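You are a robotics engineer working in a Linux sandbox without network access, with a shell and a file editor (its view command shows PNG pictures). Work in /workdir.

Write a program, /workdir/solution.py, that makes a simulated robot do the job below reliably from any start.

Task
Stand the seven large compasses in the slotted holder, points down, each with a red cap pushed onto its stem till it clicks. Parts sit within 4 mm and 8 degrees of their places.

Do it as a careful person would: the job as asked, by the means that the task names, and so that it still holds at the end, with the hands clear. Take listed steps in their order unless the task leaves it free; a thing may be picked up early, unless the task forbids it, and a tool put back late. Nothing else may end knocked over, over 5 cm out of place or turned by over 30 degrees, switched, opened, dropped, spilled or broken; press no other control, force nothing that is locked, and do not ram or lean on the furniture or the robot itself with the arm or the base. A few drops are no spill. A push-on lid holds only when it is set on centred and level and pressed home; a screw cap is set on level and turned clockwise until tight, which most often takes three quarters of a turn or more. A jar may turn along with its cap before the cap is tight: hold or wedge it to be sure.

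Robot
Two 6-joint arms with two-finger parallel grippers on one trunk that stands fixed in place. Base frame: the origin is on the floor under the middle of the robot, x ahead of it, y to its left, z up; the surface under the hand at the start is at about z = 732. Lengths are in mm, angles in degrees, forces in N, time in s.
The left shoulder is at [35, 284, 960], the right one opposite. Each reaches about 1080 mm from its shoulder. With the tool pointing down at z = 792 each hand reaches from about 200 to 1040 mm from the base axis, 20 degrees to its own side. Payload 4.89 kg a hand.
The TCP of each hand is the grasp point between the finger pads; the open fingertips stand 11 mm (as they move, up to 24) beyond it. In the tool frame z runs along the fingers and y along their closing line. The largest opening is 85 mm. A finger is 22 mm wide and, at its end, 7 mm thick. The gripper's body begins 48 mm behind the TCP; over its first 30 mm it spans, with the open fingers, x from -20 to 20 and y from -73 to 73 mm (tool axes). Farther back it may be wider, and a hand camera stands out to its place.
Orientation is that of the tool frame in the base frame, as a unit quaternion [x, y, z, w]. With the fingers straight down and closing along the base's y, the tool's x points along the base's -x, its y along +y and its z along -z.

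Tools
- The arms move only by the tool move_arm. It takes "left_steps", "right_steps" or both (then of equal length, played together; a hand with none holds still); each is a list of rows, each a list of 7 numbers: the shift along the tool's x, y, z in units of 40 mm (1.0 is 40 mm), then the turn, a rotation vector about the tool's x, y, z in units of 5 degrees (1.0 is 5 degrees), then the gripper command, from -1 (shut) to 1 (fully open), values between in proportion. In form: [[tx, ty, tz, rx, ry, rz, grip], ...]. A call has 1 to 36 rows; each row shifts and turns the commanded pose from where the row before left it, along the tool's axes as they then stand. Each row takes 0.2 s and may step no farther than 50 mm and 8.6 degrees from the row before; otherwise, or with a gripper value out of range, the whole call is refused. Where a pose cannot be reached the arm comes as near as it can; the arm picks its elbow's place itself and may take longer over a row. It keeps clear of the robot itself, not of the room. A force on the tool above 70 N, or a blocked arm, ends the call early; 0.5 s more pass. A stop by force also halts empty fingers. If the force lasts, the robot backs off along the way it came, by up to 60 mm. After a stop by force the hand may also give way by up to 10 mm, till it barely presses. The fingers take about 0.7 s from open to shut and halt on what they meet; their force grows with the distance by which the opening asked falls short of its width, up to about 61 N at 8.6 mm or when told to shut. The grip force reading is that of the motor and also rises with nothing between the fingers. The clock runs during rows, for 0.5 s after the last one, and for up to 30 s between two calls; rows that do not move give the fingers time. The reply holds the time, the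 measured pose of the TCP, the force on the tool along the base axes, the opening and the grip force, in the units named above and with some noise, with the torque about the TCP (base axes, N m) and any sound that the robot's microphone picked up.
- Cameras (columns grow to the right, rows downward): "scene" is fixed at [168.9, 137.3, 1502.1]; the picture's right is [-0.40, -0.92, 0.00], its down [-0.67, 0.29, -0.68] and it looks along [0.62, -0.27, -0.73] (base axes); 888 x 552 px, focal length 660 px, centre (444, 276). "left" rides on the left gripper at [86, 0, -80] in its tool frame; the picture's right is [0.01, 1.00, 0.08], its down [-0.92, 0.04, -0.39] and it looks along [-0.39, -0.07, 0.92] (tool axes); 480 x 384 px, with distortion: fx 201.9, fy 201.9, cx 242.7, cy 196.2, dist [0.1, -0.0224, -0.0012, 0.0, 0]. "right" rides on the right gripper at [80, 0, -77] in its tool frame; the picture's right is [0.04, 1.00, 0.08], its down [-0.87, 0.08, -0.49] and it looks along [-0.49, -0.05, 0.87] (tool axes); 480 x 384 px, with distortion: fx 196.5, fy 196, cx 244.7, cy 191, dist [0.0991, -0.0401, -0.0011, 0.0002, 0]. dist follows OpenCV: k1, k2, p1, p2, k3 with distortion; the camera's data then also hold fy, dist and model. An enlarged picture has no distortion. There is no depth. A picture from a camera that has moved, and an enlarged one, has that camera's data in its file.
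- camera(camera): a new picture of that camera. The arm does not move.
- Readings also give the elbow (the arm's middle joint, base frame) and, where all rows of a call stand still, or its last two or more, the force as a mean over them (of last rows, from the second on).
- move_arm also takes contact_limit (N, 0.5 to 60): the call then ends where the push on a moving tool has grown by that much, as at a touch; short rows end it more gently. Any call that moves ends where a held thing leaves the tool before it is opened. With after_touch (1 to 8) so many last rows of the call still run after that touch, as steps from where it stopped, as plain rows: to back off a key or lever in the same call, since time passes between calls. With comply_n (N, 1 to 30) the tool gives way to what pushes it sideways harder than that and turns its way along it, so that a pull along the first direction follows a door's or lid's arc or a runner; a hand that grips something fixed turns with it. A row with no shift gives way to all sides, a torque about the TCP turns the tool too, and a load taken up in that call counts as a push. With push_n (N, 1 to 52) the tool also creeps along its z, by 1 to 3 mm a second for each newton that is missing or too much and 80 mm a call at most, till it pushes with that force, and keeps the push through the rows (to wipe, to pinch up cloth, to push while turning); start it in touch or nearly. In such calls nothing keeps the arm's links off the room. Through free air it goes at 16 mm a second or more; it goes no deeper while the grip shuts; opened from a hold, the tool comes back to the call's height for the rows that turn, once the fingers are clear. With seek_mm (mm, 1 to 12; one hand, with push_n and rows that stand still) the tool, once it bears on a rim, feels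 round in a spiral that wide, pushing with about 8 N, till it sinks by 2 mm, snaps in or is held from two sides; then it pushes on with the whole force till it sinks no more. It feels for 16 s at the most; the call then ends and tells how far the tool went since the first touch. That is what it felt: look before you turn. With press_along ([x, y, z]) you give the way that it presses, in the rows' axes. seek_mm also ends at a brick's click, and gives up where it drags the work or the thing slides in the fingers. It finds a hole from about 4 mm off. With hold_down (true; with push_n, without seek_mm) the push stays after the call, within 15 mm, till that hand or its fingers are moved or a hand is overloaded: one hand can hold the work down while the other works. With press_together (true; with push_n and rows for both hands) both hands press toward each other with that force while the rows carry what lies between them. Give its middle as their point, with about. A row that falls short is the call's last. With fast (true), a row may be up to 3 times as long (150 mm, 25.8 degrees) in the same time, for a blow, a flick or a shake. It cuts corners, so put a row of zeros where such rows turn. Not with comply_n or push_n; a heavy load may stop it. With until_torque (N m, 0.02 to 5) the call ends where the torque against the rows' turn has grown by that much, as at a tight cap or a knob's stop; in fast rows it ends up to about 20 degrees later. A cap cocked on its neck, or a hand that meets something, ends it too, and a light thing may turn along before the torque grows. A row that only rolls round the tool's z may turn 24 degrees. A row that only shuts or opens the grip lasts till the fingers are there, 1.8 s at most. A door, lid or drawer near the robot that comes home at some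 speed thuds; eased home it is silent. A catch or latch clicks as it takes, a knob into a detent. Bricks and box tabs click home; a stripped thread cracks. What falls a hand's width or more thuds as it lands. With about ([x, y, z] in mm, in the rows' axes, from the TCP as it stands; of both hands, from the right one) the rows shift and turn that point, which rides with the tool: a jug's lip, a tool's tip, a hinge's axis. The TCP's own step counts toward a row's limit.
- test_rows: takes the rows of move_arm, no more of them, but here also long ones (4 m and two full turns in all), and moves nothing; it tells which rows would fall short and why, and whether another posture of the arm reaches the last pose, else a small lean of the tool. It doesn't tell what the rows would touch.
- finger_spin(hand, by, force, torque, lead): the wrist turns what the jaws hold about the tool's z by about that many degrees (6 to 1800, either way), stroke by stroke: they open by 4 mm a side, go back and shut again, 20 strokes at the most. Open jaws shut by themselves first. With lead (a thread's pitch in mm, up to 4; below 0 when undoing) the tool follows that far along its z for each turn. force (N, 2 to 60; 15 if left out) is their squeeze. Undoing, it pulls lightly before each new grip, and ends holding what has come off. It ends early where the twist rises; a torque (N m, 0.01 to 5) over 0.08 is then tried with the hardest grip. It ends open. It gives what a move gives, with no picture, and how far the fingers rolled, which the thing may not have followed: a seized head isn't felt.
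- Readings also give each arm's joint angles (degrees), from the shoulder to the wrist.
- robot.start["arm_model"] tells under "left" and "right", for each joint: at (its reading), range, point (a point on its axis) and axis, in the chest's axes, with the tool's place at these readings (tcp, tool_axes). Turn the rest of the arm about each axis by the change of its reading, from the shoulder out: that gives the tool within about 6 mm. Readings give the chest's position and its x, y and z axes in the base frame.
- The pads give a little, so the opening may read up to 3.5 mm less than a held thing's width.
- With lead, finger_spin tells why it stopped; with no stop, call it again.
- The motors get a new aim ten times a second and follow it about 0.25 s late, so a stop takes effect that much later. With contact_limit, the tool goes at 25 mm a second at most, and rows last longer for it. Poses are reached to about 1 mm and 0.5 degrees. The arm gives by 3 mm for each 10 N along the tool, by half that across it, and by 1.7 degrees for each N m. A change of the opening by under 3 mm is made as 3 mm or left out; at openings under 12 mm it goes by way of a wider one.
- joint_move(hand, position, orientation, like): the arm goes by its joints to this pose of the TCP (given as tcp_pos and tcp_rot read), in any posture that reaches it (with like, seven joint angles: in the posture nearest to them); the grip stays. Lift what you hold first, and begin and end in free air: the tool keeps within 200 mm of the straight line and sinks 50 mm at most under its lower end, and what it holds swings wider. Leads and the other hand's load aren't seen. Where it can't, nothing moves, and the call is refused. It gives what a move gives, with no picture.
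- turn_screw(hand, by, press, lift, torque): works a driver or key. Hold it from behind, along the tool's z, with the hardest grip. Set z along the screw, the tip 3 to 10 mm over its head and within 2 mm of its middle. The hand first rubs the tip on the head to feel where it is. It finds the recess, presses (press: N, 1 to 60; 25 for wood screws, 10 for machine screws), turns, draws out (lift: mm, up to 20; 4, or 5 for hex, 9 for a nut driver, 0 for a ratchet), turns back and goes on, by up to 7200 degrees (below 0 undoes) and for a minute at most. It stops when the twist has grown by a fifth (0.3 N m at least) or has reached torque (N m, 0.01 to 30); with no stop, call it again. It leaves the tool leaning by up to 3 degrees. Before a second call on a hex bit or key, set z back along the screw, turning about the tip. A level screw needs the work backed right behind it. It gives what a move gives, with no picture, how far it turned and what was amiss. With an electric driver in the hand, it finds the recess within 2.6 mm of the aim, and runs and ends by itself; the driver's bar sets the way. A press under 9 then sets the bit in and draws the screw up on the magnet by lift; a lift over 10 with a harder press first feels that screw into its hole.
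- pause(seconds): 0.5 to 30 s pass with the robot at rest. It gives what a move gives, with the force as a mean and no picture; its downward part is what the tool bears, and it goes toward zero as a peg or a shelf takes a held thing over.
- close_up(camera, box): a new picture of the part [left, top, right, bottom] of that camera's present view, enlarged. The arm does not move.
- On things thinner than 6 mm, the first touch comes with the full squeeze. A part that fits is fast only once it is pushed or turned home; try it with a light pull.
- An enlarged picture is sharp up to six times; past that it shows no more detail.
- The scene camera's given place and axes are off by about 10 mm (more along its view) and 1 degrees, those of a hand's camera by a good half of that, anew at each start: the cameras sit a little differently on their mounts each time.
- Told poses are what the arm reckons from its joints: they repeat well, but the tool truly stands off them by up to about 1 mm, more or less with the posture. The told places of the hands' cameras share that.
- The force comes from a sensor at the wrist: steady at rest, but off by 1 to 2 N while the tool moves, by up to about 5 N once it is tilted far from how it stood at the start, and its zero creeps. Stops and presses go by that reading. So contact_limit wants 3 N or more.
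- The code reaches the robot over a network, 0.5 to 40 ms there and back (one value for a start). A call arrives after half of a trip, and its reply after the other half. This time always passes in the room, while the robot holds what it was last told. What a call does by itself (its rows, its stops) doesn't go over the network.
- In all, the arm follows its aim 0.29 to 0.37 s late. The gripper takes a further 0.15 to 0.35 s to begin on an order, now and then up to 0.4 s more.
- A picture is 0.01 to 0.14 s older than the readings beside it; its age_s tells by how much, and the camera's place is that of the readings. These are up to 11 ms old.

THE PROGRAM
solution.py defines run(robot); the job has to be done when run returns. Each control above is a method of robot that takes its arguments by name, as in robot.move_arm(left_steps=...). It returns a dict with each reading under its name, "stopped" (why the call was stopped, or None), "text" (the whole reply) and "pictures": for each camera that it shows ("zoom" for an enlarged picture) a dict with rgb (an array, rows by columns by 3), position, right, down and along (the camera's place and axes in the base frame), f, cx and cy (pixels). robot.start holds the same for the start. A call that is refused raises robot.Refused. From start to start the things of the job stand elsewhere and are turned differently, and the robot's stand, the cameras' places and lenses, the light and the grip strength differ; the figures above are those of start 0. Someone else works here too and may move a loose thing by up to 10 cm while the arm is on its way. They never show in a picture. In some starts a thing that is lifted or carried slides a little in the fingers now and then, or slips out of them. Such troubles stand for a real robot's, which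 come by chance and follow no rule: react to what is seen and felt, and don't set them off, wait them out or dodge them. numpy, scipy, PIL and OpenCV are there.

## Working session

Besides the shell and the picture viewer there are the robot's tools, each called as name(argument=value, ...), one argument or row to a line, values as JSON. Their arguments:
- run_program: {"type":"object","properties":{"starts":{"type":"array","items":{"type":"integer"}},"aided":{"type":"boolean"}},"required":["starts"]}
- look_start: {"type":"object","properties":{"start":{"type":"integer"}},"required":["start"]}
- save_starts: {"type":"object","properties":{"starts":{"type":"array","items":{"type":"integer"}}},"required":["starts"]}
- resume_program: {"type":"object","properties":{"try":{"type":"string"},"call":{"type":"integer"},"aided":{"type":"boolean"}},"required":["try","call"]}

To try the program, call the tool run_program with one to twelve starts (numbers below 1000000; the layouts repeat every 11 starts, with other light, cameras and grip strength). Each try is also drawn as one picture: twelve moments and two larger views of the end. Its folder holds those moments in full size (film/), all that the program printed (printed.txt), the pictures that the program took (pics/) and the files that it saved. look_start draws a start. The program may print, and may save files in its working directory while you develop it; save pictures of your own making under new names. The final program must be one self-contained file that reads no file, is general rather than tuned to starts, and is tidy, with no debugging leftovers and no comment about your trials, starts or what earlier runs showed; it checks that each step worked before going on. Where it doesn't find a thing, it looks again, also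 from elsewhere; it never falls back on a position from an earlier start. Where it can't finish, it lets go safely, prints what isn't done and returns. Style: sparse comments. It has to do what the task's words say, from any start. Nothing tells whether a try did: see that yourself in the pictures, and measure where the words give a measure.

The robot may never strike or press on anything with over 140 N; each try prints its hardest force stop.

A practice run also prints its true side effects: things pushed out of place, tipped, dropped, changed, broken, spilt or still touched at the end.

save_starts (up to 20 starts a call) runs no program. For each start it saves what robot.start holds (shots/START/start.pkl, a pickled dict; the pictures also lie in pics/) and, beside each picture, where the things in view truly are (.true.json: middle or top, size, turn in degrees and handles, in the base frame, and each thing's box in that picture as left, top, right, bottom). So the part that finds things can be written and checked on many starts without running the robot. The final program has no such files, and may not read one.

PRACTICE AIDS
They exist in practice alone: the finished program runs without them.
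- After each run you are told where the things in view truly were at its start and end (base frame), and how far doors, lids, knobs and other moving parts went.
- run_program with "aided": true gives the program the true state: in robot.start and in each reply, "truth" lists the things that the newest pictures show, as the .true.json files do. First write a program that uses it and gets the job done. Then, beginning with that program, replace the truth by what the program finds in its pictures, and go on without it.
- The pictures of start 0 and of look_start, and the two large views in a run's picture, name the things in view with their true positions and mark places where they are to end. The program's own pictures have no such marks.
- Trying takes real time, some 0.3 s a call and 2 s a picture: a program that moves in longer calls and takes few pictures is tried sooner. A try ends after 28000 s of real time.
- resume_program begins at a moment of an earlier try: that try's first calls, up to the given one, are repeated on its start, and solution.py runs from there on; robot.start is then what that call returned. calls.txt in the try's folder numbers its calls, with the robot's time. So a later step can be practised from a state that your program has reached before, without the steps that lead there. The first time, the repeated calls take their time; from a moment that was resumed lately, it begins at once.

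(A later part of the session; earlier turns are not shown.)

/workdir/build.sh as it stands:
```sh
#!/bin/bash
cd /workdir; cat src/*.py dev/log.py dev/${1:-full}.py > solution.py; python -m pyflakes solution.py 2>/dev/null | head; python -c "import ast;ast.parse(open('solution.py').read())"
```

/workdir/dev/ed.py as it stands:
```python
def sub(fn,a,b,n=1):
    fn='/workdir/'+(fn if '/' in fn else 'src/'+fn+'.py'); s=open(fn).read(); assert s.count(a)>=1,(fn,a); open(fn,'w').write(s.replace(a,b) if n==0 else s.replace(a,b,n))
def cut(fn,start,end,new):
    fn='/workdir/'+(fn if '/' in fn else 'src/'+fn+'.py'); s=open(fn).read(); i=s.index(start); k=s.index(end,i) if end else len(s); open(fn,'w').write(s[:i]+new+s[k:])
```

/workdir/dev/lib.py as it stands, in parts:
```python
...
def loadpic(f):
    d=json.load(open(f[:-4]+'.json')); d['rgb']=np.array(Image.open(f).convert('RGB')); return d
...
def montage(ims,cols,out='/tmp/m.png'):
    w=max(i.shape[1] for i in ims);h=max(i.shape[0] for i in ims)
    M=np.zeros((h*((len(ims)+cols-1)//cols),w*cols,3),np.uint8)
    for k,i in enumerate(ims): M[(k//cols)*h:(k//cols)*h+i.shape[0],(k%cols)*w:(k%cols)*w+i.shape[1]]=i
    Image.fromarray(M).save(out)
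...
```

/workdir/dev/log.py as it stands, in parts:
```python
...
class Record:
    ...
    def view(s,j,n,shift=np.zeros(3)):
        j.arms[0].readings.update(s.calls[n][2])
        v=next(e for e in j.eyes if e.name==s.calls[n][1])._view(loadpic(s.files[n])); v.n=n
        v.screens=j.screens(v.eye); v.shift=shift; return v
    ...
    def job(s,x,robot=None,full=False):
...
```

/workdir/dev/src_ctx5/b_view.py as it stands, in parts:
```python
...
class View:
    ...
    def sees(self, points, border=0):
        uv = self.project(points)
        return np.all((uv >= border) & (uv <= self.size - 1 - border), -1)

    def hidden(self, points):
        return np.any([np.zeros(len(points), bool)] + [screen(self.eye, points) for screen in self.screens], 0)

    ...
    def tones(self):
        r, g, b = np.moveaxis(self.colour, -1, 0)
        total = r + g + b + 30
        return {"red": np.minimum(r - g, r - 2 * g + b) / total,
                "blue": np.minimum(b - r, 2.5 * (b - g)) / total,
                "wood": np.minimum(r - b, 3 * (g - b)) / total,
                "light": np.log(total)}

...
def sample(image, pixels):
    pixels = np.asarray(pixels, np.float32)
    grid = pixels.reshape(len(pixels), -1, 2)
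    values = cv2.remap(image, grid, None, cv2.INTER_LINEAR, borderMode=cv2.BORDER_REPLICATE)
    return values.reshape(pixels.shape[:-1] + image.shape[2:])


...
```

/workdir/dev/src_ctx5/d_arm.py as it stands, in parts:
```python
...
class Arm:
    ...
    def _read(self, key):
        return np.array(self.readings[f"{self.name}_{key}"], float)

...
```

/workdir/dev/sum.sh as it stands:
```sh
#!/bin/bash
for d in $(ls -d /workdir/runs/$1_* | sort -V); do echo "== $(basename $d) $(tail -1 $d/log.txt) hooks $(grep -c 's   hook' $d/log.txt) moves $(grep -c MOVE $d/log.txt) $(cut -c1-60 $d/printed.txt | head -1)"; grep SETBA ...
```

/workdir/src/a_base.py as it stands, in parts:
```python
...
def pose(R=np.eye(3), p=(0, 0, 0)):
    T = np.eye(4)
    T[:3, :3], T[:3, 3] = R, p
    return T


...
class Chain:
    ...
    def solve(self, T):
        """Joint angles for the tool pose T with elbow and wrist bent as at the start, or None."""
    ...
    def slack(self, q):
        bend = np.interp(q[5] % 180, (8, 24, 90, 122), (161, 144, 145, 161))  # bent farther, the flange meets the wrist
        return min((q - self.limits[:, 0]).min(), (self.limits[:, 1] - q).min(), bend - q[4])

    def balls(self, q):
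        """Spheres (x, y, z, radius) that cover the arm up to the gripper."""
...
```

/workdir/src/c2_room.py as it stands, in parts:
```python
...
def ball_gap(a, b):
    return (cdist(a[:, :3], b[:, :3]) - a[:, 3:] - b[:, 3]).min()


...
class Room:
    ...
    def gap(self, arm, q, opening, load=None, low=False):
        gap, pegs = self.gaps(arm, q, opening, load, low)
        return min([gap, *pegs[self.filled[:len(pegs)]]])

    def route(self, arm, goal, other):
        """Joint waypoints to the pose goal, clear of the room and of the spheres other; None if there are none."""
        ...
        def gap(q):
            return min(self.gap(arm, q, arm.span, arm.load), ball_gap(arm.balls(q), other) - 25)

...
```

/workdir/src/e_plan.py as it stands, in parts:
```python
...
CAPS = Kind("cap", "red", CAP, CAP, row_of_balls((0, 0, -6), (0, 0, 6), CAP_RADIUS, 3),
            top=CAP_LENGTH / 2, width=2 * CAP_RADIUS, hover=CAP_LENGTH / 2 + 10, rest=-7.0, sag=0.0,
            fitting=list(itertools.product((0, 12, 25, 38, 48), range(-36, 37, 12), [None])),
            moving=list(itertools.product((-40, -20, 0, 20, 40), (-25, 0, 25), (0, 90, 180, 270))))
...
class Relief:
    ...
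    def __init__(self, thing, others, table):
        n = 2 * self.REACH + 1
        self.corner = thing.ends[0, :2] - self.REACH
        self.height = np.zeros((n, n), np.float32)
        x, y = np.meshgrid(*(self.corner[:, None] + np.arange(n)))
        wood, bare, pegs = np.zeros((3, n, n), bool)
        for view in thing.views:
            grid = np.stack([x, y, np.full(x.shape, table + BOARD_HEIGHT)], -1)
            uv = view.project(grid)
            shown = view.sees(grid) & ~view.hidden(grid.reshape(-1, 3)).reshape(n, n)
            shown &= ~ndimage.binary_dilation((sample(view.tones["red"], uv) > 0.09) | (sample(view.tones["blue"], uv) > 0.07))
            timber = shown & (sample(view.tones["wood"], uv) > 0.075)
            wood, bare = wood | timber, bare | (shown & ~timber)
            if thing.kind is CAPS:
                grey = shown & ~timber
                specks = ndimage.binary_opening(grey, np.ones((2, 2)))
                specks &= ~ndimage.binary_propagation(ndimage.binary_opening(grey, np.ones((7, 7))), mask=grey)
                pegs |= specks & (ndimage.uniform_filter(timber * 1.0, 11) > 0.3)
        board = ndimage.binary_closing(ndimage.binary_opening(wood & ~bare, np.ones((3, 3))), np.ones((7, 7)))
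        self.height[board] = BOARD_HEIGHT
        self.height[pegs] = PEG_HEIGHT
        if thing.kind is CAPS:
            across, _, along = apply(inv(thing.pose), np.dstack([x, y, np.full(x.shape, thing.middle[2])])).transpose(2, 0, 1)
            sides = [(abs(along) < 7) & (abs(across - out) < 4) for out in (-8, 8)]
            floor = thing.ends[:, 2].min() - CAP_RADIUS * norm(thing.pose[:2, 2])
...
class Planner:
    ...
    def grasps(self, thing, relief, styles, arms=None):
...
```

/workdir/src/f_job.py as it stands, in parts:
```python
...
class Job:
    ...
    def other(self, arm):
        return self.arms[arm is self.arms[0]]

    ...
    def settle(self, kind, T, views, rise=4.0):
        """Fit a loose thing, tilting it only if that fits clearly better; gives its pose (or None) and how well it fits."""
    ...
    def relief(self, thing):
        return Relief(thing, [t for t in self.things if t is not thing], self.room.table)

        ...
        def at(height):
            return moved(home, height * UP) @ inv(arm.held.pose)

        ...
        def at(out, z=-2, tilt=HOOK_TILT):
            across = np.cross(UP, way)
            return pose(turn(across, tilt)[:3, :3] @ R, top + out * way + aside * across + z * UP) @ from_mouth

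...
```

View /tmp/m2.png

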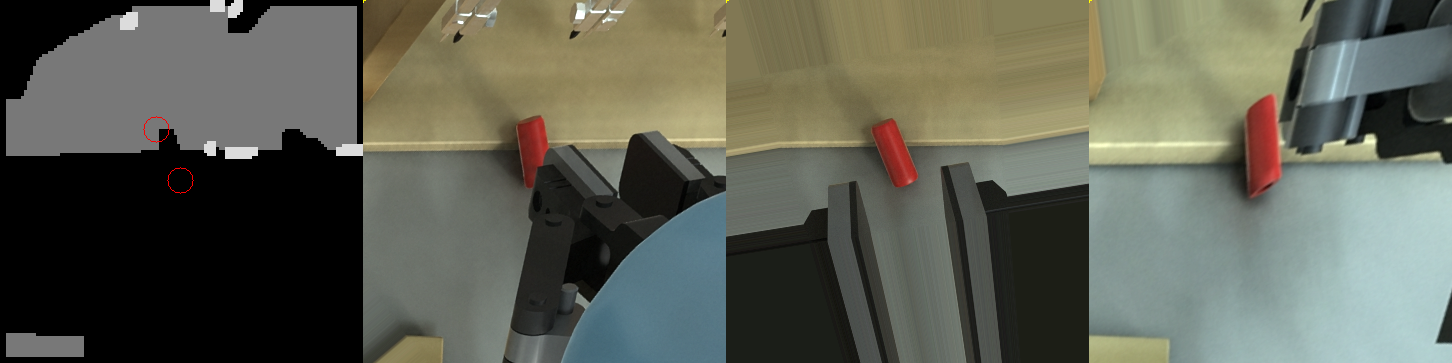

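```bash
cd /workdir && cat > /tmp/e.py <<'E'
exec(open('dev/ed.py').read())
sub('e_plan','''            shown = view.sees(grid) & ~view.hidden(grid.reshape(-1, 3)).reshape(n, n)
            shown &= ~ndimage.binary_dilation((sample(view.tones["red"], uv) > 0.09) | (sample(view.tones["blue"], uv) > 0.07))
''','''            unseen = ~view.sees(grid) | view.hidden(grid.reshape(-1, 3)).reshape(n, n)
            coloured = (sample(view.tones["red"], uv) > 0.09) | (sample(view.tones["blue"], uv) > 0.07)
            shown = ~unseen & ~ndimage.binary_dilation(coloured)
''')
sub('e_plan','''ndimage.binary_opening(grey, np.ones((7, 7))), mask=grey)''','''ndimage.binary_opening(grey, np.ones((7, 7))) | unseen, mask=grey)''')
E
python /tmp/e.py; cat > /tmp/t3.py <<'E'
exec(open('/workdir/dev/lib.py').read())
rec=Record('030_start15')
for n in (795,):
    x=rec.at(n,'refresh'); j,(t,)=rec.job(x,full=True)
    vs=[rec.view(j,c) for c in range(x['n']+1,x['n']+4) if c in rec.calls]
    t.pose=j.settle(CAPS,t.pose,vs,.4)[0]; t.views=vs; j.tried=[]
    print([(g.arm.name[0],g.style,round(g.cost,1),g.depth) for g in j.grasps(t,CAPS.moving+CAPS.fitting)[:6]])
E
python /tmp/t3.py | sed 's/np.float64//g'; ./build.sh
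```

```text
  settle cap [630 -258 746] [0.39 0.92 0.00] [0.62 0.99 0.28]
  settle cap [630 -258 747] [0.38 0.81 -0.45] [0.96 0.96 0.98]
[('l', (40, 0, 0), (8.0), (2.0)), ('r', (40, 0, 0), (8.0), (2.0)), ('l', (40, 25, 0), (12.4), (1.0)), ('r', (40, 25, 0), (12.4), (1.0))]
```

run_program(
  starts=[15,17,18,14,22,27],
  aided=true,
)

```text
start 15: the program ran to its end; ended at 1197 s after 714 calls; force stops 0; side effects: none; picture: runs/031_start15/film.png
truly, at the start (base frame, mm): large compass middle [1023.0, -137.0, 756.0], turned -178.0 degrees; large compass middle [987.0, -117.0, 759.0], turned -2.0 degrees; large compass middle [951.0, -124.0, 759.0], turned 171.0 degrees; large compass middle [901.0, -115.0, 759.0], turned 179.0 degrees; large compass middle [851.0, -123.0, 759.0], turned 5.0 degrees; large compass middle [815.0, -114.0, 759.0], turned 180.0 degrees; large compass middle [768.0, -91.0, 759.0], turned -178.0 degrees; red cap middle [675.0, -36.0, 743.0], turned -171.0 degrees; red cap middle [613.0, -58.0, 743.0], turned 50.0 degrees; red cap middle [694.0, -91.0, 743.0], turned 1.0 degrees; red cap middle [527.0, -51.0, 743.0], turned 50.0 degrees; red cap middle [629.0, -257.0, 747.0], turned 122.0 degrees; red cap middle [530.0, -95.0, 743.0], turned 114.0 degrees; red cap middle [523.0, -344.0, 743.0], turned 127.0 degrees; peg board middle [513.0, -153.0, 744.0], turned -178.0 degrees; leaflet middle [770.0, -456.0, 863.0], turned 179.0 degrees
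truly, at the end (base frame, mm): large compass middle [867.0, -295.0, 829.0], turned 179.0 degrees; large compass middle [597.0, -292.0, 829.0], turned -1.0 degrees; large compass middle [824.0, -295.0, 829.0], turned 179.0 degrees; large compass middle [777.0, -293.0, 829.0], turned 179.0 degrees; large compass middle [687.0, -293.0, 829.0], turned -1.0 degrees; large compass middle [642.0, -293.0, 829.0], turned -179.0 degrees; large compass middle [732.0, -294.0, 829.0], turned 180.0 degrees; red cap middle [732.0, -294.0, 900.0], turned 90.0 degrees; red cap middle [597.0, -292.0, 900.0], turned 67.0 degrees; red cap middle [777.0, -293.0, 900.0], turned 67.0 degrees; red cap middle [642.0, -293.0, 900.0], turned 69.0 degrees; red cap middle [867.0, -295.0, 900.0], turned 111.0 degrees; red cap middle [824.0, -295.0, 900.0], turned 21.0 degrees; red cap middle [687.0, -293.0, 900.0], turned 67.0 degrees; pencil leg middle [601.0, -292.0, 802.0], turned to 0.0 degrees (shut 0.0, open 60.0); pencil leg middle [637.0, -293.0, 802.0], turned to -0.0 degrees (shut 0.0, open 60.0)
truly, parts that move: pencil leg turns from 0 (shut) to 60 (open) degrees: 0 at the start, 0 to 0 on the way, 0 at the end; pencil leg turns from 0 (shut) to 60 (open) degrees: 0 at the start, 0 to 0 on the way, 0 at the end; pencil leg turns from 0 (shut) to 60 (open) degrees: 0 at the start, 0 to 0 on the way, 0 at the end; pencil leg turns from 0 (shut) to 60 (open) degrees: 0 at the start, 0 to 0 on the way, 0 at the end; pencil leg turns from 0 (shut) to 60 (open) degrees: 0 at the start, 0 to 0 on the way, 0 at the end; pencil leg turns from 0 (shut) to 60 (open) degrees: -0 at the start, -0 to -0 on the way, 0 at the end; pencil leg turns from 0 (shut) to 60 (open) degrees: 0 at the start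, 0 to 0 on the way, 0 at the end; pencil leg turns from 0 (shut) to 60 (open) degrees: 0 at the start, 0 to 0 on the way, 0 at the end
Done: seven compasses stand in the holder, each with its cap clicked on.

start 17: the program ran to its end; ended at 1157 s after 613 calls; force stops 0; side effects: none; picture: runs/031_start17/film.png
truly, at the start (base frame, mm): large compass middle [1023.0, -168.0, 758.0], turned 175.0 degrees; large compass middle [976.0, -160.0, 758.0], turned 2.0 degrees; large compass middle [918.0, -126.0, 758.0], turned 179.0 degrees; large compass middle [879.0, -147.0, 758.0], turned -176.0 degrees; large compass middle [842.0, -149.0, 758.0], turned -12.0 degrees; large compass middle [801.0, -137.0, 758.0], turned 170.0 degrees; large compass middle [764.0, -124.0, 758.0], turned 171.0 degrees; red cap middle [666.0, -5.0, 743.0], turned 92.0 degrees; red cap middle [567.0, -111.0, 749.0], turned 143.0 degrees; red cap middle [425.0, -253.0, 743.0], turned -115.0 degrees; red cap middle [600.0, -31.0, 743.0], turned -31.0 degrees; red cap middle [610.0, -221.0, 743.0], turned 28.0 degrees; red cap middle [695.0, -209.0, 743.0], turned 170.0 degrees; red cap middle [600.0, 68.0, 743.0], turned 2.0 degrees; leaflet middle [641.0, -451.0, 867.0], turned 176.0 degrees; peg board middle [580.0, -138.0, 744.0], turned 177.0 degrees
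truly, at the end (base frame, mm): large compass middle [803.0, -280.0, 829.0], turned 179.0 degrees; large compass middle [578.0, -277.0, 829.0], turned -1.0 degrees; large compass middle [624.0, -279.0, 829.0], turned 180.0 degrees; large compass middle [759.0, -279.0, 829.0], turned 180.0 degrees; large compass middle [849.0, -280.0, 829.0], turned 0.0 degrees; large compass middle [713.0, -278.0, 829.0], turned 179.0 degrees; large compass middle [668.0, -278.0, 829.0], turned 179.0 degrees; red cap middle [624.0, -279.0, 899.0], turned 78.0 degrees; red cap middle [578.0, -277.0, 899.0], turned 59.0 degrees; red cap middle [759.0, -279.0, 899.0], turned 77.0 degrees; red cap middle [713.0, -278.0, 899.0], turned 65.0 degrees; red cap middle [849.0, -280.0, 899.0], turned 35.0 degrees; red cap middle [803.0, -280.0, 899.0], turned 83.0 degrees; red cap middle [668.0, -278.0, 899.0], turned 65.0 degrees; pencil leg middle [583.0, -277.0, 802.0], turned to 0.0 degrees (shut 0.0, open 60.0); pencil leg middle [619.0, -279.0, 802.0], turned to 0.2 degrees (shut 0.0, open 60.0)
truly, parts that move: pencil leg turns from 0 (shut) to 60 (open) degrees: -0 at the start, -0 to -0 on the way, 0 at the end; pencil leg turns from 0 (shut) to 60 (open) degrees: 0 at the start, 0 to 0 on the way, -0 at the end; pencil leg turns from 0 (shut) to 60 (open) degrees: 0 at the start, 0 to 0.2 on the way, 0 at the end; pencil leg turns from 0 (shut) to 60 (open) degrees: 0 at the start, 0 to 0 on the way, 0 at the end; pencil leg turns from 0 (shut) to 60 (open) degrees: 0 at the start, 0 to 0 on the way, 0 at the end; pencil leg turns from 0 (shut) to 60 (open) degrees: 0 at the start, 0 to 0 on the way, 0 at the end; pencil leg turns from 0 (shut) to 60 (open) degrees: 0 at the start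, 0 to 0 on the way, 0 at the end; pencil leg turns from 0 (shut) to 60 (open) degrees: 0 at the start, 0 to 0.2 on the way, 0.2 at the end
Done: seven compasses stand in the holder, each with its cap clicked on.

start 18: the program ran to its end; ended at 1186 s after 686 calls; force stops 0; side effects: none; picture: runs/031_start18/film.png
truly, at the start (base frame, mm): large compass middle [1048.0, -234.0, 752.0], turned 155.0 degrees; large compass middle [1012.0, -212.0, 752.0], turned -22.0 degrees; large compass middle [971.0, -190.0, 752.0], turned 160.0 degrees; large compass middle [929.0, -181.0, 752.0], turned 159.0 degrees; large compass middle [886.0, -178.0, 752.0], turned -15.0 degrees; large compass middle [855.0, -147.0, 752.0], turned 147.0 degrees; large compass middle [809.0, -148.0, 752.0], turned 148.0 degrees; red cap middle [676.0, -248.0, 743.0], turned 170.0 degrees; red cap middle [445.0, -132.0, 737.0], turned -71.0 degrees; red cap middle [618.0, -117.0, 737.0], turned -13.0 degrees; red cap middle [612.0, -162.0, 737.0], turned 20.0 degrees; red cap middle [717.0, -191.0, 737.0], turned 120.0 degrees; red cap middle [712.0, -58.0, 737.0], turned 20.0 degrees; red cap middle [538.0, -290.0, 743.0], turned 155.0 degrees; leaflet middle [801.0, -537.0, 864.0], turned -179.0 degrees; peg board middle [599.0, -245.0, 738.0], turned -155.0 degrees
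truly, at the end (base frame, mm): large compass middle [830.0, -354.0, 822.0], turned -176.0 degrees; large compass middle [874.0, -349.0, 822.0], turned 3.0 degrees; large compass middle [785.0, -355.0, 822.0], turned -177.0 degrees; large compass middle [740.0, -358.0, 822.0], turned -176.0 degrees; large compass middle [694.0, -360.0, 822.0], turned 3.0 degrees; large compass middle [918.0, -348.0, 822.0], turned -176.0 degrees; large compass middle [648.0, -365.0, 822.0], turned -175.0 degrees; red cap middle [648.0, -365.0, 893.0], turned 173.0 degrees; red cap middle [830.0, -354.0, 893.0], turned 81.0 degrees; red cap middle [785.0, -355.0, 893.0], turned 82.0 degrees; red cap middle [918.0, -348.0, 893.0], turned 129.0 degrees; red cap middle [874.0, -349.0, 893.0], turned 93.0 degrees; red cap middle [740.0, -358.0, 893.0], turned 95.0 degrees; red cap middle [694.0, -360.0, 893.0], turned 103.0 degrees; pencil leg middle [644.0, -366.0, 796.0], turned to 0.0 degrees (shut 0.0, open 60.0); peg board middle [597.0, -250.0, 738.0], turned -155.0 degrees
truly, parts that move: pencil leg turns from 0 (shut) to 60 (open) degrees: -0 at the start, -0 to -0 on the way, 0 at the end; pencil leg turns from 0 (shut) to 60 (open) degrees: 0 at the start, 0 to 0 on the way, 0 at the end; pencil leg turns from 0 (shut) to 60 (open) degrees: -0 at the start, -0 to 0.4 on the way, 0 at the end; pencil leg turns from 0 (shut) to 60 (open) degrees: 0 at the start, 0 to 0 on the way, 0 at the end; pencil leg turns from 0 (shut) to 60 (open) degrees: 0 at the start, 0 to 0 on the way, 0 at the end; pencil leg turns from 0 (shut) to 60 (open) degrees: -0 at the start, -0 to -0 on the way, 0 at the end; pencil leg turns from 0 (shut) to 60 (open) degrees: 0.1 at the start, 0.1 to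 0.1 on the way, 0.1 at the end; pencil leg turns from 0 (shut) to 60 (open) degrees: 0.1 at the start, 0.1 to 0.1 on the way, 0.1 at the end
Done: seven compasses stand in the holder, each with its cap clicked on.

start 14: the program ran to its end; ended at 1320 s after 839 calls; force stops 0; side effects: none; picture: runs/031_start14/film.png
truly, at the start (base frame, mm): large compass middle [1068.0, -266.0, 759.0], turned 162.0 degrees; large compass middle [1014.0, -238.0, 758.0], turned -5.0 degrees; large compass middle [974.0, -253.0, 759.0], turned 172.0 degrees; large compass middle [936.0, -248.0, 759.0], turned 164.0 degrees; large compass middle [887.0, -227.0, 759.0], turned -7.0 degrees; large compass middle [836.0, -214.0, 758.0], turned 172.0 degrees; large compass middle [793.0, -217.0, 759.0], turned 168.0 degrees; red cap middle [698.0, -248.0, 744.0], turned 145.0 degrees; red cap middle [541.0, -365.0, 744.0], turned -179.0 degrees; red cap middle [617.0, -300.0, 750.0], turned -177.0 degrees; red cap middle [699.0, -144.0, 744.0], turned 105.0 degrees; red cap middle [866.0, -385.0, 744.0], turned 112.0 degrees; red cap middle [633.0, -125.0, 744.0], turned 43.0 degrees; red cap middle [560.0, -246.0, 750.0], turned 30.0 degrees; peg board middle [563.0, -273.0, 745.0], turned 172.0 degrees
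truly, at the end (base frame, mm): large compass middle [833.0, -427.0, 830.0], turned -180.0 degrees; large compass middle [606.0, -433.0, 830.0], turned 3.0 degrees; large compass middle [878.0, -426.0, 830.0], turned -179.0 degrees; large compass middle [652.0, -433.0, 830.0], turned -179.0 degrees; large compass middle [787.0, -427.0, 830.0], turned 2.0 degrees; large compass middle [697.0, -430.0, 830.0], turned -178.0 degrees; large compass middle [742.0, -430.0, 830.0], turned -180.0 degrees; red cap middle [787.0, -427.0, 900.0], turned 47.0 degrees; red cap middle [833.0, -427.0, 900.0], turned 101.0 degrees; red cap middle [652.0, -433.0, 900.0], turned 103.0 degrees; red cap middle [606.0, -433.0, 900.0], turned 139.0 degrees; red cap middle [878.0, -426.0, 900.0], turned 149.0 degrees; red cap middle [742.0, -430.0, 900.0], turned 68.0 degrees; red cap middle [697.0, -430.0, 900.0], turned 33.0 degrees; pencil leg middle [611.0, -433.0, 803.0], turned to 0.2 degrees (shut 0.0, open 60.0); peg board middle [563.0, -274.0, 745.0], turned 172.0 degrees
truly, parts that move: pencil leg turns from 0 (shut) to 60 (open) degrees: 0 at the start, 0 to 0.2 on the way, 0.2 at the end; pencil leg turns from 0 (shut) to 60 (open) degrees: -0 at the start, -0 to -0 on the way, 0 at the end; pencil leg turns from 0 (shut) to 60 (open) degrees: 0 at the start, 0 to 0 on the way, 0 at the end; pencil leg turns from 0 (shut) to 60 (open) degrees: -0 at the start, -0 to -0 on the way, -0 at the end; pencil leg turns from 0 (shut) to 60 (open) degrees: 0 at the start, 0 to 0 on the way, 0 at the end; pencil leg turns from 0 (shut) to 60 (open) degrees: 0 at the start, 0 to 0 on the way, 0 at the end; pencil leg turns from 0 (shut) to 60 (open) degrees: 0 at the start, 0 to 0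 on the way, 0 at the end; pencil leg turns from 0 (shut) to 60 (open) degrees: 0 at the start, 0 to 0 on the way, 0 at the end
Done: seven compasses stand in the holder, each with its cap clicked on.

start 22: the program ran to its end; ended at 648 s after 412 calls; force stops 0; side effects: none; picture: runs/031_start22/film.png
truly, at the start (base frame, mm): large compass middle [988.0, -44.0, 750.0], turned 174.0 degrees; large compass middle [948.0, -63.0, 750.0], turned -7.0 degrees; large compass middle [888.0, -60.0, 750.0], turned -171.0 degrees; large compass middle [851.0, -52.0, 750.0], turned 178.0 degrees; large compass middle [818.0, -48.0, 750.0], turned -11.0 degrees; large compass middle [773.0, -36.0, 750.0], turned 173.0 degrees; large compass middle [726.0, -48.0, 750.0], turned 177.0 degrees; red cap middle [659.0, -26.0, 736.0], turned 152.0 degrees; red cap middle [776.0, -215.0, 736.0], turned 75.0 degrees; red cap middle [449.0, -103.0, 736.0], turned -83.0 degrees; red cap middle [575.0, -223.0, 736.0], turned 111.0 degrees; red cap middle [755.0, -254.0, 742.0], turned -48.0 degrees; red cap middle [513.0, -122.0, 742.0], turned 51.0 degrees; red cap middle [431.0, -282.0, 736.0], turned 93.0 degrees; leaflet middle [752.0, -470.0, 855.0], turned -174.0 degrees; pencil leg middle [723.0, -21.0, 750.0], turned to -0.0 degrees (shut 0.0, open 60.0)
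truly, at the end (base frame, mm): large compass middle [773.0, -281.0, 822.0], turned -179.0 degrees; large compass middle [593.0, -284.0, 822.0], turned -177.0 degrees; large compass middle [638.0, -283.0, 822.0], turned -178.0 degrees; large compass middle [683.0, -282.0, 822.0], turned 2.0 degrees; large compass middle [864.0, -279.0, 822.0], turned -179.0 degrees; large compass middle [820.0, -280.0, 822.0], turned -177.0 degrees; red cap middle [659.0, -26.0, 736.0], turned 152.0 degrees; red cap middle [776.0, -215.0, 736.0], turned 75.0 degrees; red cap middle [449.0, -103.0, 736.0], turned -83.0 degrees; red cap middle [575.0, -223.0, 736.0], turned 111.0 degrees; red cap middle [755.0, -254.0, 742.0], turned -48.0 degrees; red cap middle [513.0, -122.0, 742.0], turned 51.0 degrees; red cap middle [431.0, -282.0, 736.0], turned 93.0 degrees; pencil leg middle [589.0, -284.0, 795.0], turned to -0.0 degrees (shut 0.0, open 60.0); peg board middle [579.0, -106.0, 737.0], turned 167.0 degrees; pencil leg middle [687.0, -282.0, 795.0], turned to 0.0 degrees (shut 0.0, open 60.0)
truly, parts that move: pencil leg turns from 0 (shut) to 60 (open) degrees: -0 at the start, -0 to -0 on the way, 0 at the end; pencil leg turns from 0 (shut) to 60 (open) degrees: -0 at the start, -0 to -0 on the way, 0 at the end; pencil leg turns from 0 (shut) to 60 (open) degrees: 0 at the start, 0 to 0 on the way, 0 at the end; pencil leg turns from 0 (shut) to 60 (open) degrees: -0 at the start, -0 to -0 on the way, -0 at the end; pencil leg turns from 0 (shut) to 60 (open) degrees: 0 at the start, 0 to 0 on the way, 0 at the end; pencil leg turns from 0 (shut) to 60 (open) degrees: -0 at the start, -0 to -0 on the way, 0 at the end; pencil leg turns from 0 (shut) to 60 (open) degrees: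 0 at the start, 0 to 0 on the way, 0 at the end; pencil leg turns from 0 (shut) to 60 (open) degrees: 0 at the start, 0 to 0 on the way, 0 at the end
Not done: 0 slots are empty, 7 caps are not clicked on and 0 compasses stand askew (no clear way).

start 27: the program ran to its end; ended at 1534 s after 931 calls; force stops 0; side effects: none; picture: runs/031_start27/film.png
truly, at the start (base frame, mm): large compass middle [1061.0, -200.0, 750.0], turned -176.0 degrees; large compass middle [1026.0, -202.0, 750.0], turned -6.0 degrees; large compass middle [982.0, -198.0, 750.0], turned 176.0 degrees; large compass middle [937.0, -201.0, 750.0], turned -176.0 degrees; large compass middle [900.0, -205.0, 750.0], turned -6.0 degrees; large compass middle [850.0, -188.0, 750.0], turned 176.0 degrees; large compass middle [807.0, -184.0, 750.0], turned 174.0 degrees; red cap middle [534.0, -180.0, 741.0], turned -180.0 degrees; red cap middle [529.0, -295.0, 735.0], turned -21.0 degrees; red cap middle [516.0, -234.0, 741.0], turned 126.0 degrees; red cap middle [515.0, -345.0, 735.0], turned 81.0 degrees; red cap middle [412.0, -154.0, 735.0], turned 49.0 degrees; red cap middle [435.0, -264.0, 735.0], turned 131.0 degrees; red cap middle [718.0, -264.0, 735.0], turned -97.0 degrees; leaflet middle [610.0, -542.0, 868.0], turned -173.0 degrees; peg board middle [574.0, -202.0, 736.0], turned -168.0 degrees
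truly, at the end (base frame, mm): large compass middle [874.0, -346.0, 821.0], turned -179.0 degrees; large compass middle [829.0, -349.0, 821.0], turned 1.0 degrees; large compass middle [738.0, -350.0, 821.0], turned 178.0 degrees; large compass middle [605.0, -350.0, 821.0], turned -180.0 degrees; large compass middle [783.0, -348.0, 821.0], turned 1.0 degrees; large compass middle [648.0, -351.0, 821.0], turned -180.0 degrees; large compass middle [693.0, -348.0, 821.0], turned -179.0 degrees; red cap middle [874.0, -346.0, 891.0], turned 113.0 degrees; red cap middle [783.0, -348.0, 891.0], turned 112.0 degrees; red cap middle [605.0, -350.0, 891.0], turned 101.0 degrees; red cap middle [829.0, -349.0, 891.0], turned 78.0 degrees; red cap middle [693.0, -348.0, 891.0], turned 113.0 degrees; red cap middle [648.0, -351.0, 891.0], turned 68.0 degrees; red cap middle [738.0, -350.0, 891.0], turned 103.0 degrees; pencil leg middle [600.0, -350.0, 794.0], turned to 0.3 degrees (shut 0.0, open 60.0); pencil leg middle [644.0, -351.0, 794.0], turned to 0.0 degrees (shut 0.0, open 60.0)
truly, parts that move: pencil leg turns from 0 (shut) to 60 (open) degrees: -0 at the start, -0 to 0.3 on the way, 0.2 at the end; pencil leg turns from 0 (shut) to 60 (open) degrees: -0 at the start, -0 to -0 on the way, 0 at the end; pencil leg turns from 0 (shut) to 60 (open) degrees: -0 at the start, -0 to -0 on the way, 0 at the end; pencil leg turns from 0 (shut) to 60 (open) degrees: 0 at the start, 0 to 0 on the way, 0 at the end; pencil leg turns from 0 (shut) to 60 (open) degrees: 0 at the start, 0 to 0 on the way, 0 at the end; pencil leg turns from 0 (shut) to 60 (open) degrees: 0.1 at the start, -0 to 0.1 on the way, 0 at the end; pencil leg turns from 0 (shut) to 60 (open) degrees: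 0 at the start, 0 to 0 on the way, 0 at the end; pencil leg turns from 0 (shut) to 60 (open) degrees: 0 at the start, 0 to 0 on the way, 0 at the end
Done: seven compasses stand in the holder, each with its cap clicked on.
```

```bash
cd /workdir && dev/sum.sh 031 8
```

```text
== 031_start14 c839 1319s real 1192 hooks 7 moves 6 Done: seven compasses stand in the holder, each with its cap
c142 204s  the fingers met something [fit_one take]
c257 339s  the fingers met something [fit_one take]
c731 1168s  no part is found that can be taken [w work]
== 031_start15 c714 1197s real 1048 hooks 7 moves 4 Done: seven compasses stand in the holder, each with its cap
c161 254s  the place can't be reached with this hold [w bring]
== 031_start17 c613 1157s real 1004 hooks 8 moves 7 Done: seven compasses stand in the holder, each with its cap
== 031_start18 c686 1186s real 1081 hooks 11 moves 6 Done: seven compasses stand in the holder, each with its cap
== 031_start22 c412 647s real 657 hooks 0 moves 0 Not done: 0 slots are empty, 7 caps are not clicked on and 0
c81 113s  the place can't be reached with this hold [w bring]
c319 519s  the fingers met something [fit_one take]
c412 647s  the cap is no longer where it was [w refresh]
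c412 647s  no clear way [clear_hands travel]
c412 647s  no clear way [clear_hands travel]
c412 647s  no clear way [clear_hands travel]
c412 647s  no clear way [clear_hands travel]
c412 647s  no clear way [clear_hands travel]
== 031_start27 c931 1533s real 1359 hooks 8 moves 9 Done: seven compasses stand in the holder, each with its cap
c76 88s  the place can't be reached with this hold [w bring]
c380 600s  the compass in the fingers does not show clearly [glance find_held]
c512 825s  the cap is no longer where it was [w refresh]
```

```bash
cd /workdir && grep -vE "    cap|settle|TEXT" runs/031_start22/log.txt | awk '{n=substr($1,2)+0} (n>=55&&n<=100)||(n>=275)' | grep -v "inspect" | cut -c1-170 | head -50; tail -12 runs/031_start22/log.txt | head -5 | cut -c1-150
```

```text
c70 91s stock cap [[776 -215 736] [575 -223 736] [659 -26.00 736] [449 -102 736] [513 -121 743] [754 -253 742] [431 -282 736]]
c70 91s PLAN [985 -81.53 750] right [28 -9 None] 2.26 6.15 slot 6
c78 109s take compass right [28 -9 None] 15 depth 8.00 7.98 False [0.50 1.90 0.80] [0.59 0.27 0.15]
c79 111s   width 4.80 [0.40 2.00 0.90]
c81 113s   held [r] [0.91] [0.98] [0.58 -0.68 -1.90 3.08 -0.08 -1.76]
c81 113s SETBACK the place can't be reached with this hold [run w work w fit_one w stand w bring]
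c87 139s put down [900 119 741] 1.68 False
c276 428s bring 14.33 14.33 136 43 [-238 29.72 11.43] [0.05 -0.88 -0.47]
c279 428s   held [s l r] [0.65 0.56 0.89] [0.80 0.93 0.96] [0.37 0.72 -1.09 0.35 0.13 -0.27]
c279 428s   off [0.75 0.07] [0.21 -1.33 -2.13 0.56 -0.21 0.10]
c282 441s   down 1.03 [-0.30 -0.50 -0.50]
c287 444s PLAN [902 121 738] right [38 0 None] 2.43 2.43 slot 4
c295 473s take compass right [38 0 None] 15 depth 8.00 7.60 False [-0.80 1.30 -0.50] [0.05 0.22 0.01]
c296 474s   width 4.80 [-1.10 1.20 -0.70]
c298 477s   held [r] [0.90] [0.98] [0.09 -0.52 0.05 0.61 0.06 0.41]
c301 493s bring 14.64 14.64 126 31 [-321 86.09 11.79] [0.00 -0.79 -0.61]
c304 493s   held [s l r] [0.70 0.61 0.87] [0.84 0.90 0.98] [0.82 -1.58 -1.10 1.43 0.38 -0.82]
c304 493s   off [-0.30 1.00] [0.70 -1.70 -0.68 1.07 0.40 -0.46]
c307 506s   down 0.05 [0.00 -1.90 0.00]
c312 510s PLAN [943 -99.62 750] right [28 0 None] 1.40 2.48 slot 3
c319 519s take compass right [28 0 None] 15 depth 8.00 -33.75 False [-0.20 1.20 0.50] [0.41 -0.02 0.02]
c319 519s SETBACK the fingers met something [run w work w fit_one take]
c362 588s stock compass [[943 -100 750]]
c381 588s stock cap [[776 -215 737] [659 -26.00 737] [575 -223 736] [449 -102 736] [431 -282 736] [513 -121 742] [754 -254 742]]
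c381 588s PLAN [943 -99.78 750] right [28 0 None] 12.32 13.39 slot 3
c387 604s take compass right [28 0 None] 15 depth 8.00 7.49 False [0.00 1.50 0.90] [0.40 0.03 0.02]
c388 606s   width 4.80 [0.00 1.30 0.60]
c390 608s   held [r] [0.92] [0.99] [0.19 -1.63 -2.14 3.52 -0.21 2.11]
c392 620s bring 17.67 17.67 132 24 [-304 130 10.33] [0.04 -0.88 -0.47]
c395 620s   held [s l r] [0.71 0.68 0.88] [0.80 0.77 0.99] [0.20 0.98 -2.06 -0.40 -0.36 2.04]
c395 620s   off [0.55 -0.34] [-0.65 0.52 -2.82 -0.34 -0.47 1.07]
c398 633s   down 0.57 [-0.50 -1.20 0.50]
c412 647s SETBACK the cap is no longer where it was [run w work w fit_one steps find_mouth w refresh]
c412 647s SETBACK no clear way [run clear_hands travel]
c412 647s SETBACK no clear way [run clear_hands travel]
c412 647s SETBACK no clear way [run clear_hands travel]
c412 647s SETBACK no clear way [run clear_hands travel]
c412 647s SETBACK no clear way [run clear_hands travel]
c412 647s SETBACK no clear way [run clear_hands travel]
c412 647s SETBACK no clear way [run clear_hands travel]
c412 647s SETBACK no clear way [run clear_hands travel]
c412 647s real 657
c412 647s   settle cap [431 -282 736] [-0.07 1.00 -0.00] [0.00 0.95]
c412 647s   settle cap [430 -285 734] [-0.08 1.00 -0.04] [0.00 0.97]
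c412 647s SETBACK the cap is no longer where it was [run w work w fit_one steps find_mouth w refresh]
c412 647s SETBACK no clear way [run clear_hands travel]
c412 647s SETBACK no clear way [run clear_hands travel]
```

View /workdir/runs/031_start22/film.png

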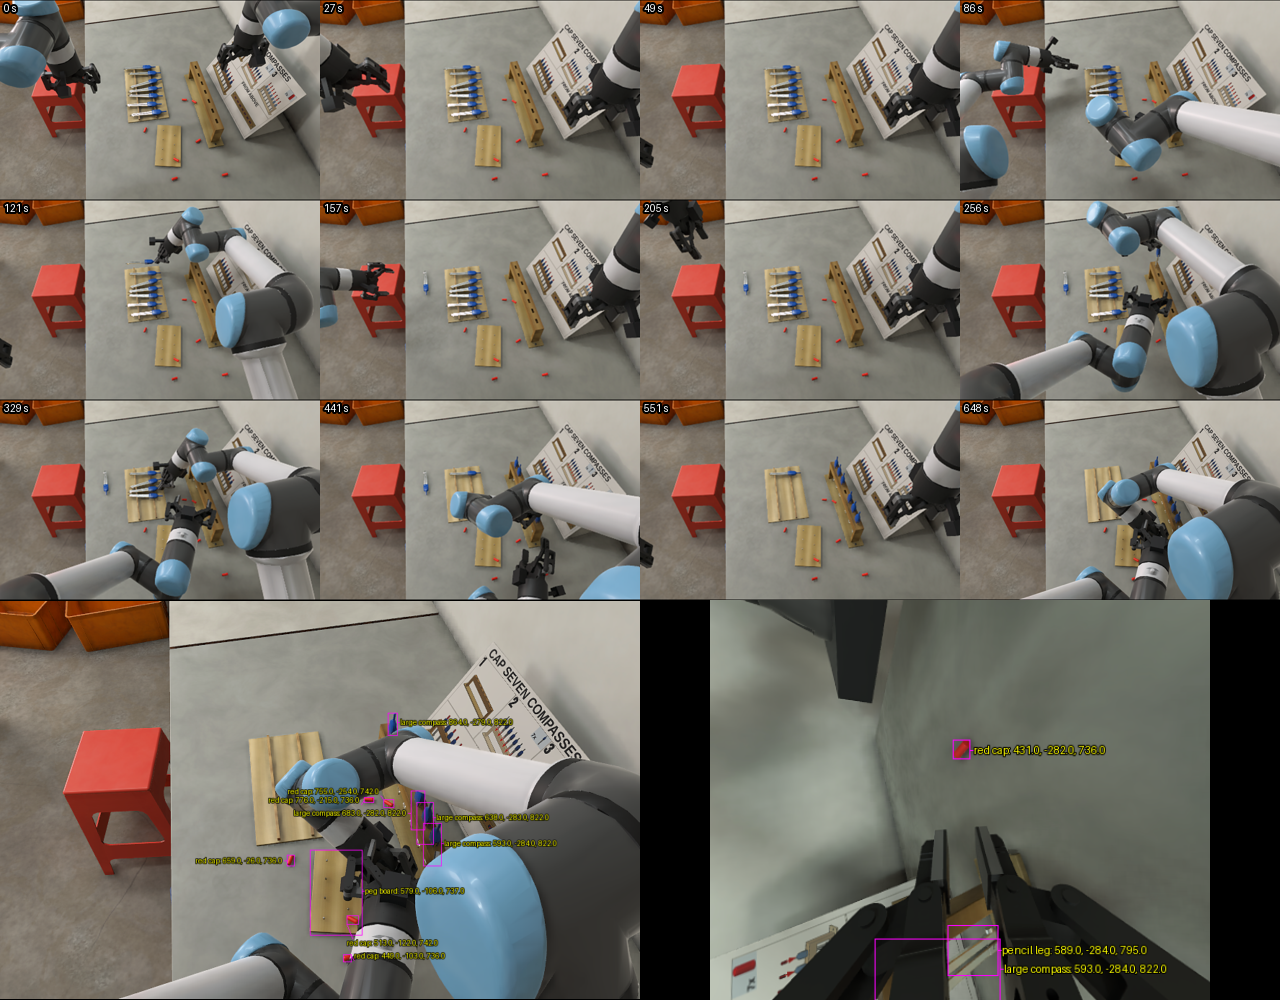

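```bash
cd /workdir && grep -h TEXT runs/031_*/log.txt | cut -d' ' -f6- | sed 's/[0-9.]\+/N/g' | cut -c1-260 | sort | uniq -c | sort -rn | head -12; grep -B4 "fingers met" runs/031_start22/log.txt runs/031_start14/log.txt -h | grep -E "TEXT|take" | cut -c1-330
cat > /tmp/t3.py <<'E'
exec(open('/workdir/dev/lib.py').read())
rec=Record('031_start22')
x=rec.snaps[-1]; j,a=rec.job(x); print(x['name'],x['n'])
for arm in j.arms:
    print(arm.name,arm.joints,arm.pose[:3,3],arm.pose[:3,2],'slack',arm.chain.slack(arm.joints),'gap',j.room.gap(arm,arm.joints,arm.span),ball_gap(arm.balls(),j.other(arm).balls()))
    print([j.room.route(arm,T,j.other(arm).balls()) is not None for T in arm.parks],[j.room.route(arm,T,j.other(arm).balls()[:1]) is not None for T in arm.parks])
E
python /tmp/t3.py
```

```text
     35 TEXT [heard: snap]
c319 519s take compass right [28 0 None] 15 depth 8.00 -33.75 False [-0.20 1.20 0.50] [0.41 -0.02 0.02]
c319 519s SETBACK the fingers met something [run w work w fit_one take]
c142 204s take compass right [28 0 None] 15 depth 8.00 2.19 False [-0.30 0.60 0.50] [0.32 0.55 0.07]
c142 204s SETBACK the fingers met something [run w work w fit_one take]
c257 339s take compass right [20 -18 None] 15 depth 6.00 -9.00 False [-0.90 -0.20 -0.50] [0.65 0.57 0.14]
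c257 339s SETBACK the fingers met something [run w work w fit_one take]
refresh 410
right [ 18.2  49.6  76.6  68.7 113.9  64.5] [ 530.2 -227.7  800.3] [-0.61 -0.63 -0.49] slack 30.71363636363637 gap 22.36744799716587 53.18868770956318
[False, False, True, False] [True, False, True, True]
left [ 50.6  45.2 101.7 221.9 113.7  10.1] [ 511.  -187.1  970.5] [ 0.87 -0.43 -0.24] slack 45.06875000000001 gap 70.95667476440613 53.18868770956318
[False, False, False, False] [True, True, True, True]
```

```bash
cd /workdir && cat > /tmp/t3.py <<'E'
exec(open('/workdir/dev/lib.py').read())
_OFF[0]=2
for run,n,style in (('031_start22',313,(28,0,None)),('031_start22',382,(28,0,None)),('031_start14',136,(28,0,None)),('031_start14',251,(20,-18,None))):
    rec=Record(run); x=rec.at(n,'refresh'); j,(t,)=rec.job(x,full=True); arm=j.arms[0]
    g=j.planner.grasps(t,j.relief(t),[style],[arm])[0]; q=arm.chain.solve(g.tool)
    print(run,x['n'],'now',arm.joints,arm._read('joint angles')[2],'goal',q,'slack %.1f'%arm.chain.slack(q),'gap to other',ball_gap(arm.balls(),j.arms[1].balls()).round(),ball_gap(arm.balls(q),j.arms[1].balls()).round(),j.arms[1].pose[:3,3])
E
python /tmp/t3.py; sed -n 314,323p runs/031_start22/calls.txt; sed -n 138,145p runs/031_start14/calls.txt;  sed -n 254,260p runs/031_start14/calls.txt
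```

```text
031_start22 314 now [  1.2  66.5  40.5 111.5  62.3  99. ] 0.0 goal [  2.18  70.56  38.67 113.94  62.33 100.06] slack 24.7 gap to other 30.0 14.0 [ 543.1 -217.5  971.5]
031_start22 383 now [  1.3  66.9  39.7 111.   62.7  99.3] 0.0 goal [  2.26  70.51  38.67 114.02  62.67 100.45] slack 24.7 gap to other 439.0 434.0 [ 431.2  302.6 1121.9]
031_start14 137 now [-11.2  68.   34.7 101.   62.2  86.6] 0.0 goal [-10.25  70.81  35.39 104.99  62.07  87.42] slack 21.4 gap to other 47.0 30.0 [ 545.8 -285.4  982.5]
031_start14 252 now [ -7.6  67.9  40.3 129.3  73.4  99.9] 0.0 goal [ -7.22  74.26  33.42 128.88  73.64 100.28] slack 19.4 gap to other 32.0 2.0 [ 478.3 -261.1  981.8]
314 517.2 s move_arm
315 517.2 s close_up
316 517.2 s close_up
317 517.2 s close_up
318 518.5 s move_arm
319 519.3 s move_arm
320 520.1 s move_arm
321 526.0 s move_arm
322 527.8 s move_arm
323 533.9 s move_arm
138 198.7 s close_up
139 198.7 s close_up
140 198.8 s close_up
141 200.7 s move_arm
142 204.0 s move_arm
143 206.1 s move_arm
144 212.0 s move_arm
145 213.8 s move_arm
254 334.5 s close_up
255 334.5 s close_up
256 336.7 s move_arm
257 339.8 s move_arm
258 341.7 s move_arm
259 347.8 s move_arm
260 349.7 s move_arm
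```

```bash
cd /workdir && grep -B7 -A3 -E "does not show|no longer" runs/031_start27/log.txt | cut -c1-150; grep -B12 "no part" runs/031_start14/log.txt | cut -c1-130; grep -A40 "no part" runs/031_start14/log.txt | grep -E "stock|PLAN|MOVE"; cat > /tmp/t3.py <<'E'
exec(open('/workdir/dev/lib.py').read())
_OFF[0]=2; ims=[]
def fitto(im): return cv2.resize(im,(360,int(360*im.shape[0]/im.shape[1])),interpolation=cv2.INTER_AREA)
for run,calls in (('031_start22',(411,412)),('031_start27',(379,380,510,511,512)),('031_start14',(728,729,730,731))):
    rec=Record(run); ims+=[fitto(loadpic(rec.files[c])['rgb']) for c in calls if c in rec.files]
montage(ims,4,'/tmp/m2.png')
E
python /tmp/t3.py
```

```text
c369 583s   settle compass [831 -27.11 740] [0.54 -0.84 0.05] [0.98 0.99]
c369 583s MOVE [1023 -239 750] right [0 -20 180] 2.32 12.32 slot 6
c374 591s   settle compass [1018 -279 752] [-0.10 -1.00 0.00] [0.95 0.88 0.95]
c376 596s take compass right [0 -20 180] 16 depth 7.50 7.62 False [-1.00 0.40 0.70] [-0.43 -0.12 -0.33]
c377 598s   width 4.40 [-0.80 0.40 1.20]
c380 600s   held [s l] [0.87 0.40] [0.88 0.00] [0.36 0.37 -0.47 1.37 0.95 4.36]
c380 600s   held [s l] [0.87 0.44] [0.88 0.00] [0.36 0.41 -0.48 1.53 1.06 4.53]
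c380 600s SETBACK the compass in the fingers does not show clearly [run w work w fit_one take w glance find_held]
c385 614s put down [710 -79.98 740] -1.11 False
c390 617s   settle compass [711 -120 739] [0.02 -1.00 0.04] [0.99 0.96 0.95]
c395 628s   inspect 0 [s r] [0.80 0.93] [0.60 0.88] [0.20 1.59 0.18 -1.05 0.72 0.87] true 1.22
--
c499 793s     cap [0.03 0.11] [0.00 0.00] [0.00 0.00 11.00 0.00 0.00 0.00] True False False
c501 798s   settle cap [534 -180 741] [1.00 -0.00 0.00] [0.99]
c503 801s   settle cap [516 -235 741] [-0.63 0.78 -0.00] [0.98]
c505 805s   settle cap [411 -155 735] [0.67 0.75 0.00] [0.95]
c509 819s   settle cap [435 -265 735] [-0.66 0.75 -0.00] [0.97 0.92]
c512 825s   settle cap [514 -347 735] [0.19 0.98 0.00] [0.00 0.91]
c512 825s   settle cap [513 -348 734] [0.18 0.98 -0.00] [0.00 0.96]
c512 825s SETBACK the cap is no longer where it was [run w work w fit_one steps find_mouth w refresh]
c519 842s   inspect 0 [s r] [0.80 0.93] [0.59 0.91] [0.31 1.48 0.07 -1.09 0.70 1.06] true 1.22
c519 842s     cap [0.10 0.00] [0.00 0.00] [0.00 0.00 11.00 0.00 0.00 0.00] True False False
c521 842s   inspect 1 [s r] [0.75 0.92] [0.49 0.87] [0.50 1.06 -0.26 -0.45 1.27 -5.84] true -3.78
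c700 1114s    press -12.50 [-0.20 0.00 0.30] 8.30
c701 1115s    press -15.57 [-0.20 -0.30 4.90] 8.30
c702 1116s    press -16.23 [-2.20 0.80 10.50] 8.30
c703 1118s    TEXT [heard: snap]
c703 1118s    press -16.29 [-2.90 -0.60 14.70] 8.30
c711 1124s   inspect 5 [s r l] [0.82 0.91 0.56] [0.64 0.85 0.11] [0.85 0.03 0.56 -0.96 0.24 0.27] true -1.41
c711 1124s     cap [0.61 0.88 0.93] [1.00 0.90 0.92] [0.09 -0.38 -7.79 1.36 -1.41 -0.00] True True True
c711 1124s MOVE [865 -387 743] right [-20 0 90] 11.46 21.46 slot 6
c718 1140s   settle cap [865 -386 743] [0.92 0.38 -0.00] [0.96 0.97 0.93]
c721 1147s take cap right [-20 0 90] 32 depth -2.00 -1.40 True [0.40 -0.70 0.30] [0.52 -0.29 0.47]
c722 1149s   width 20.80 [0.10 -0.80 -0.40]
c726 1164s put down [716 -339 744] -0.44 False
c731 1168s SETBACK no part is found that can be taken [run w work]
c776 1228s stock compass []
c779 1228s stock cap [[698 -350 743]]
c779 1228s PLAN [698 -350 743] right [38 0 None] 2.66 6.01 slot 6
```

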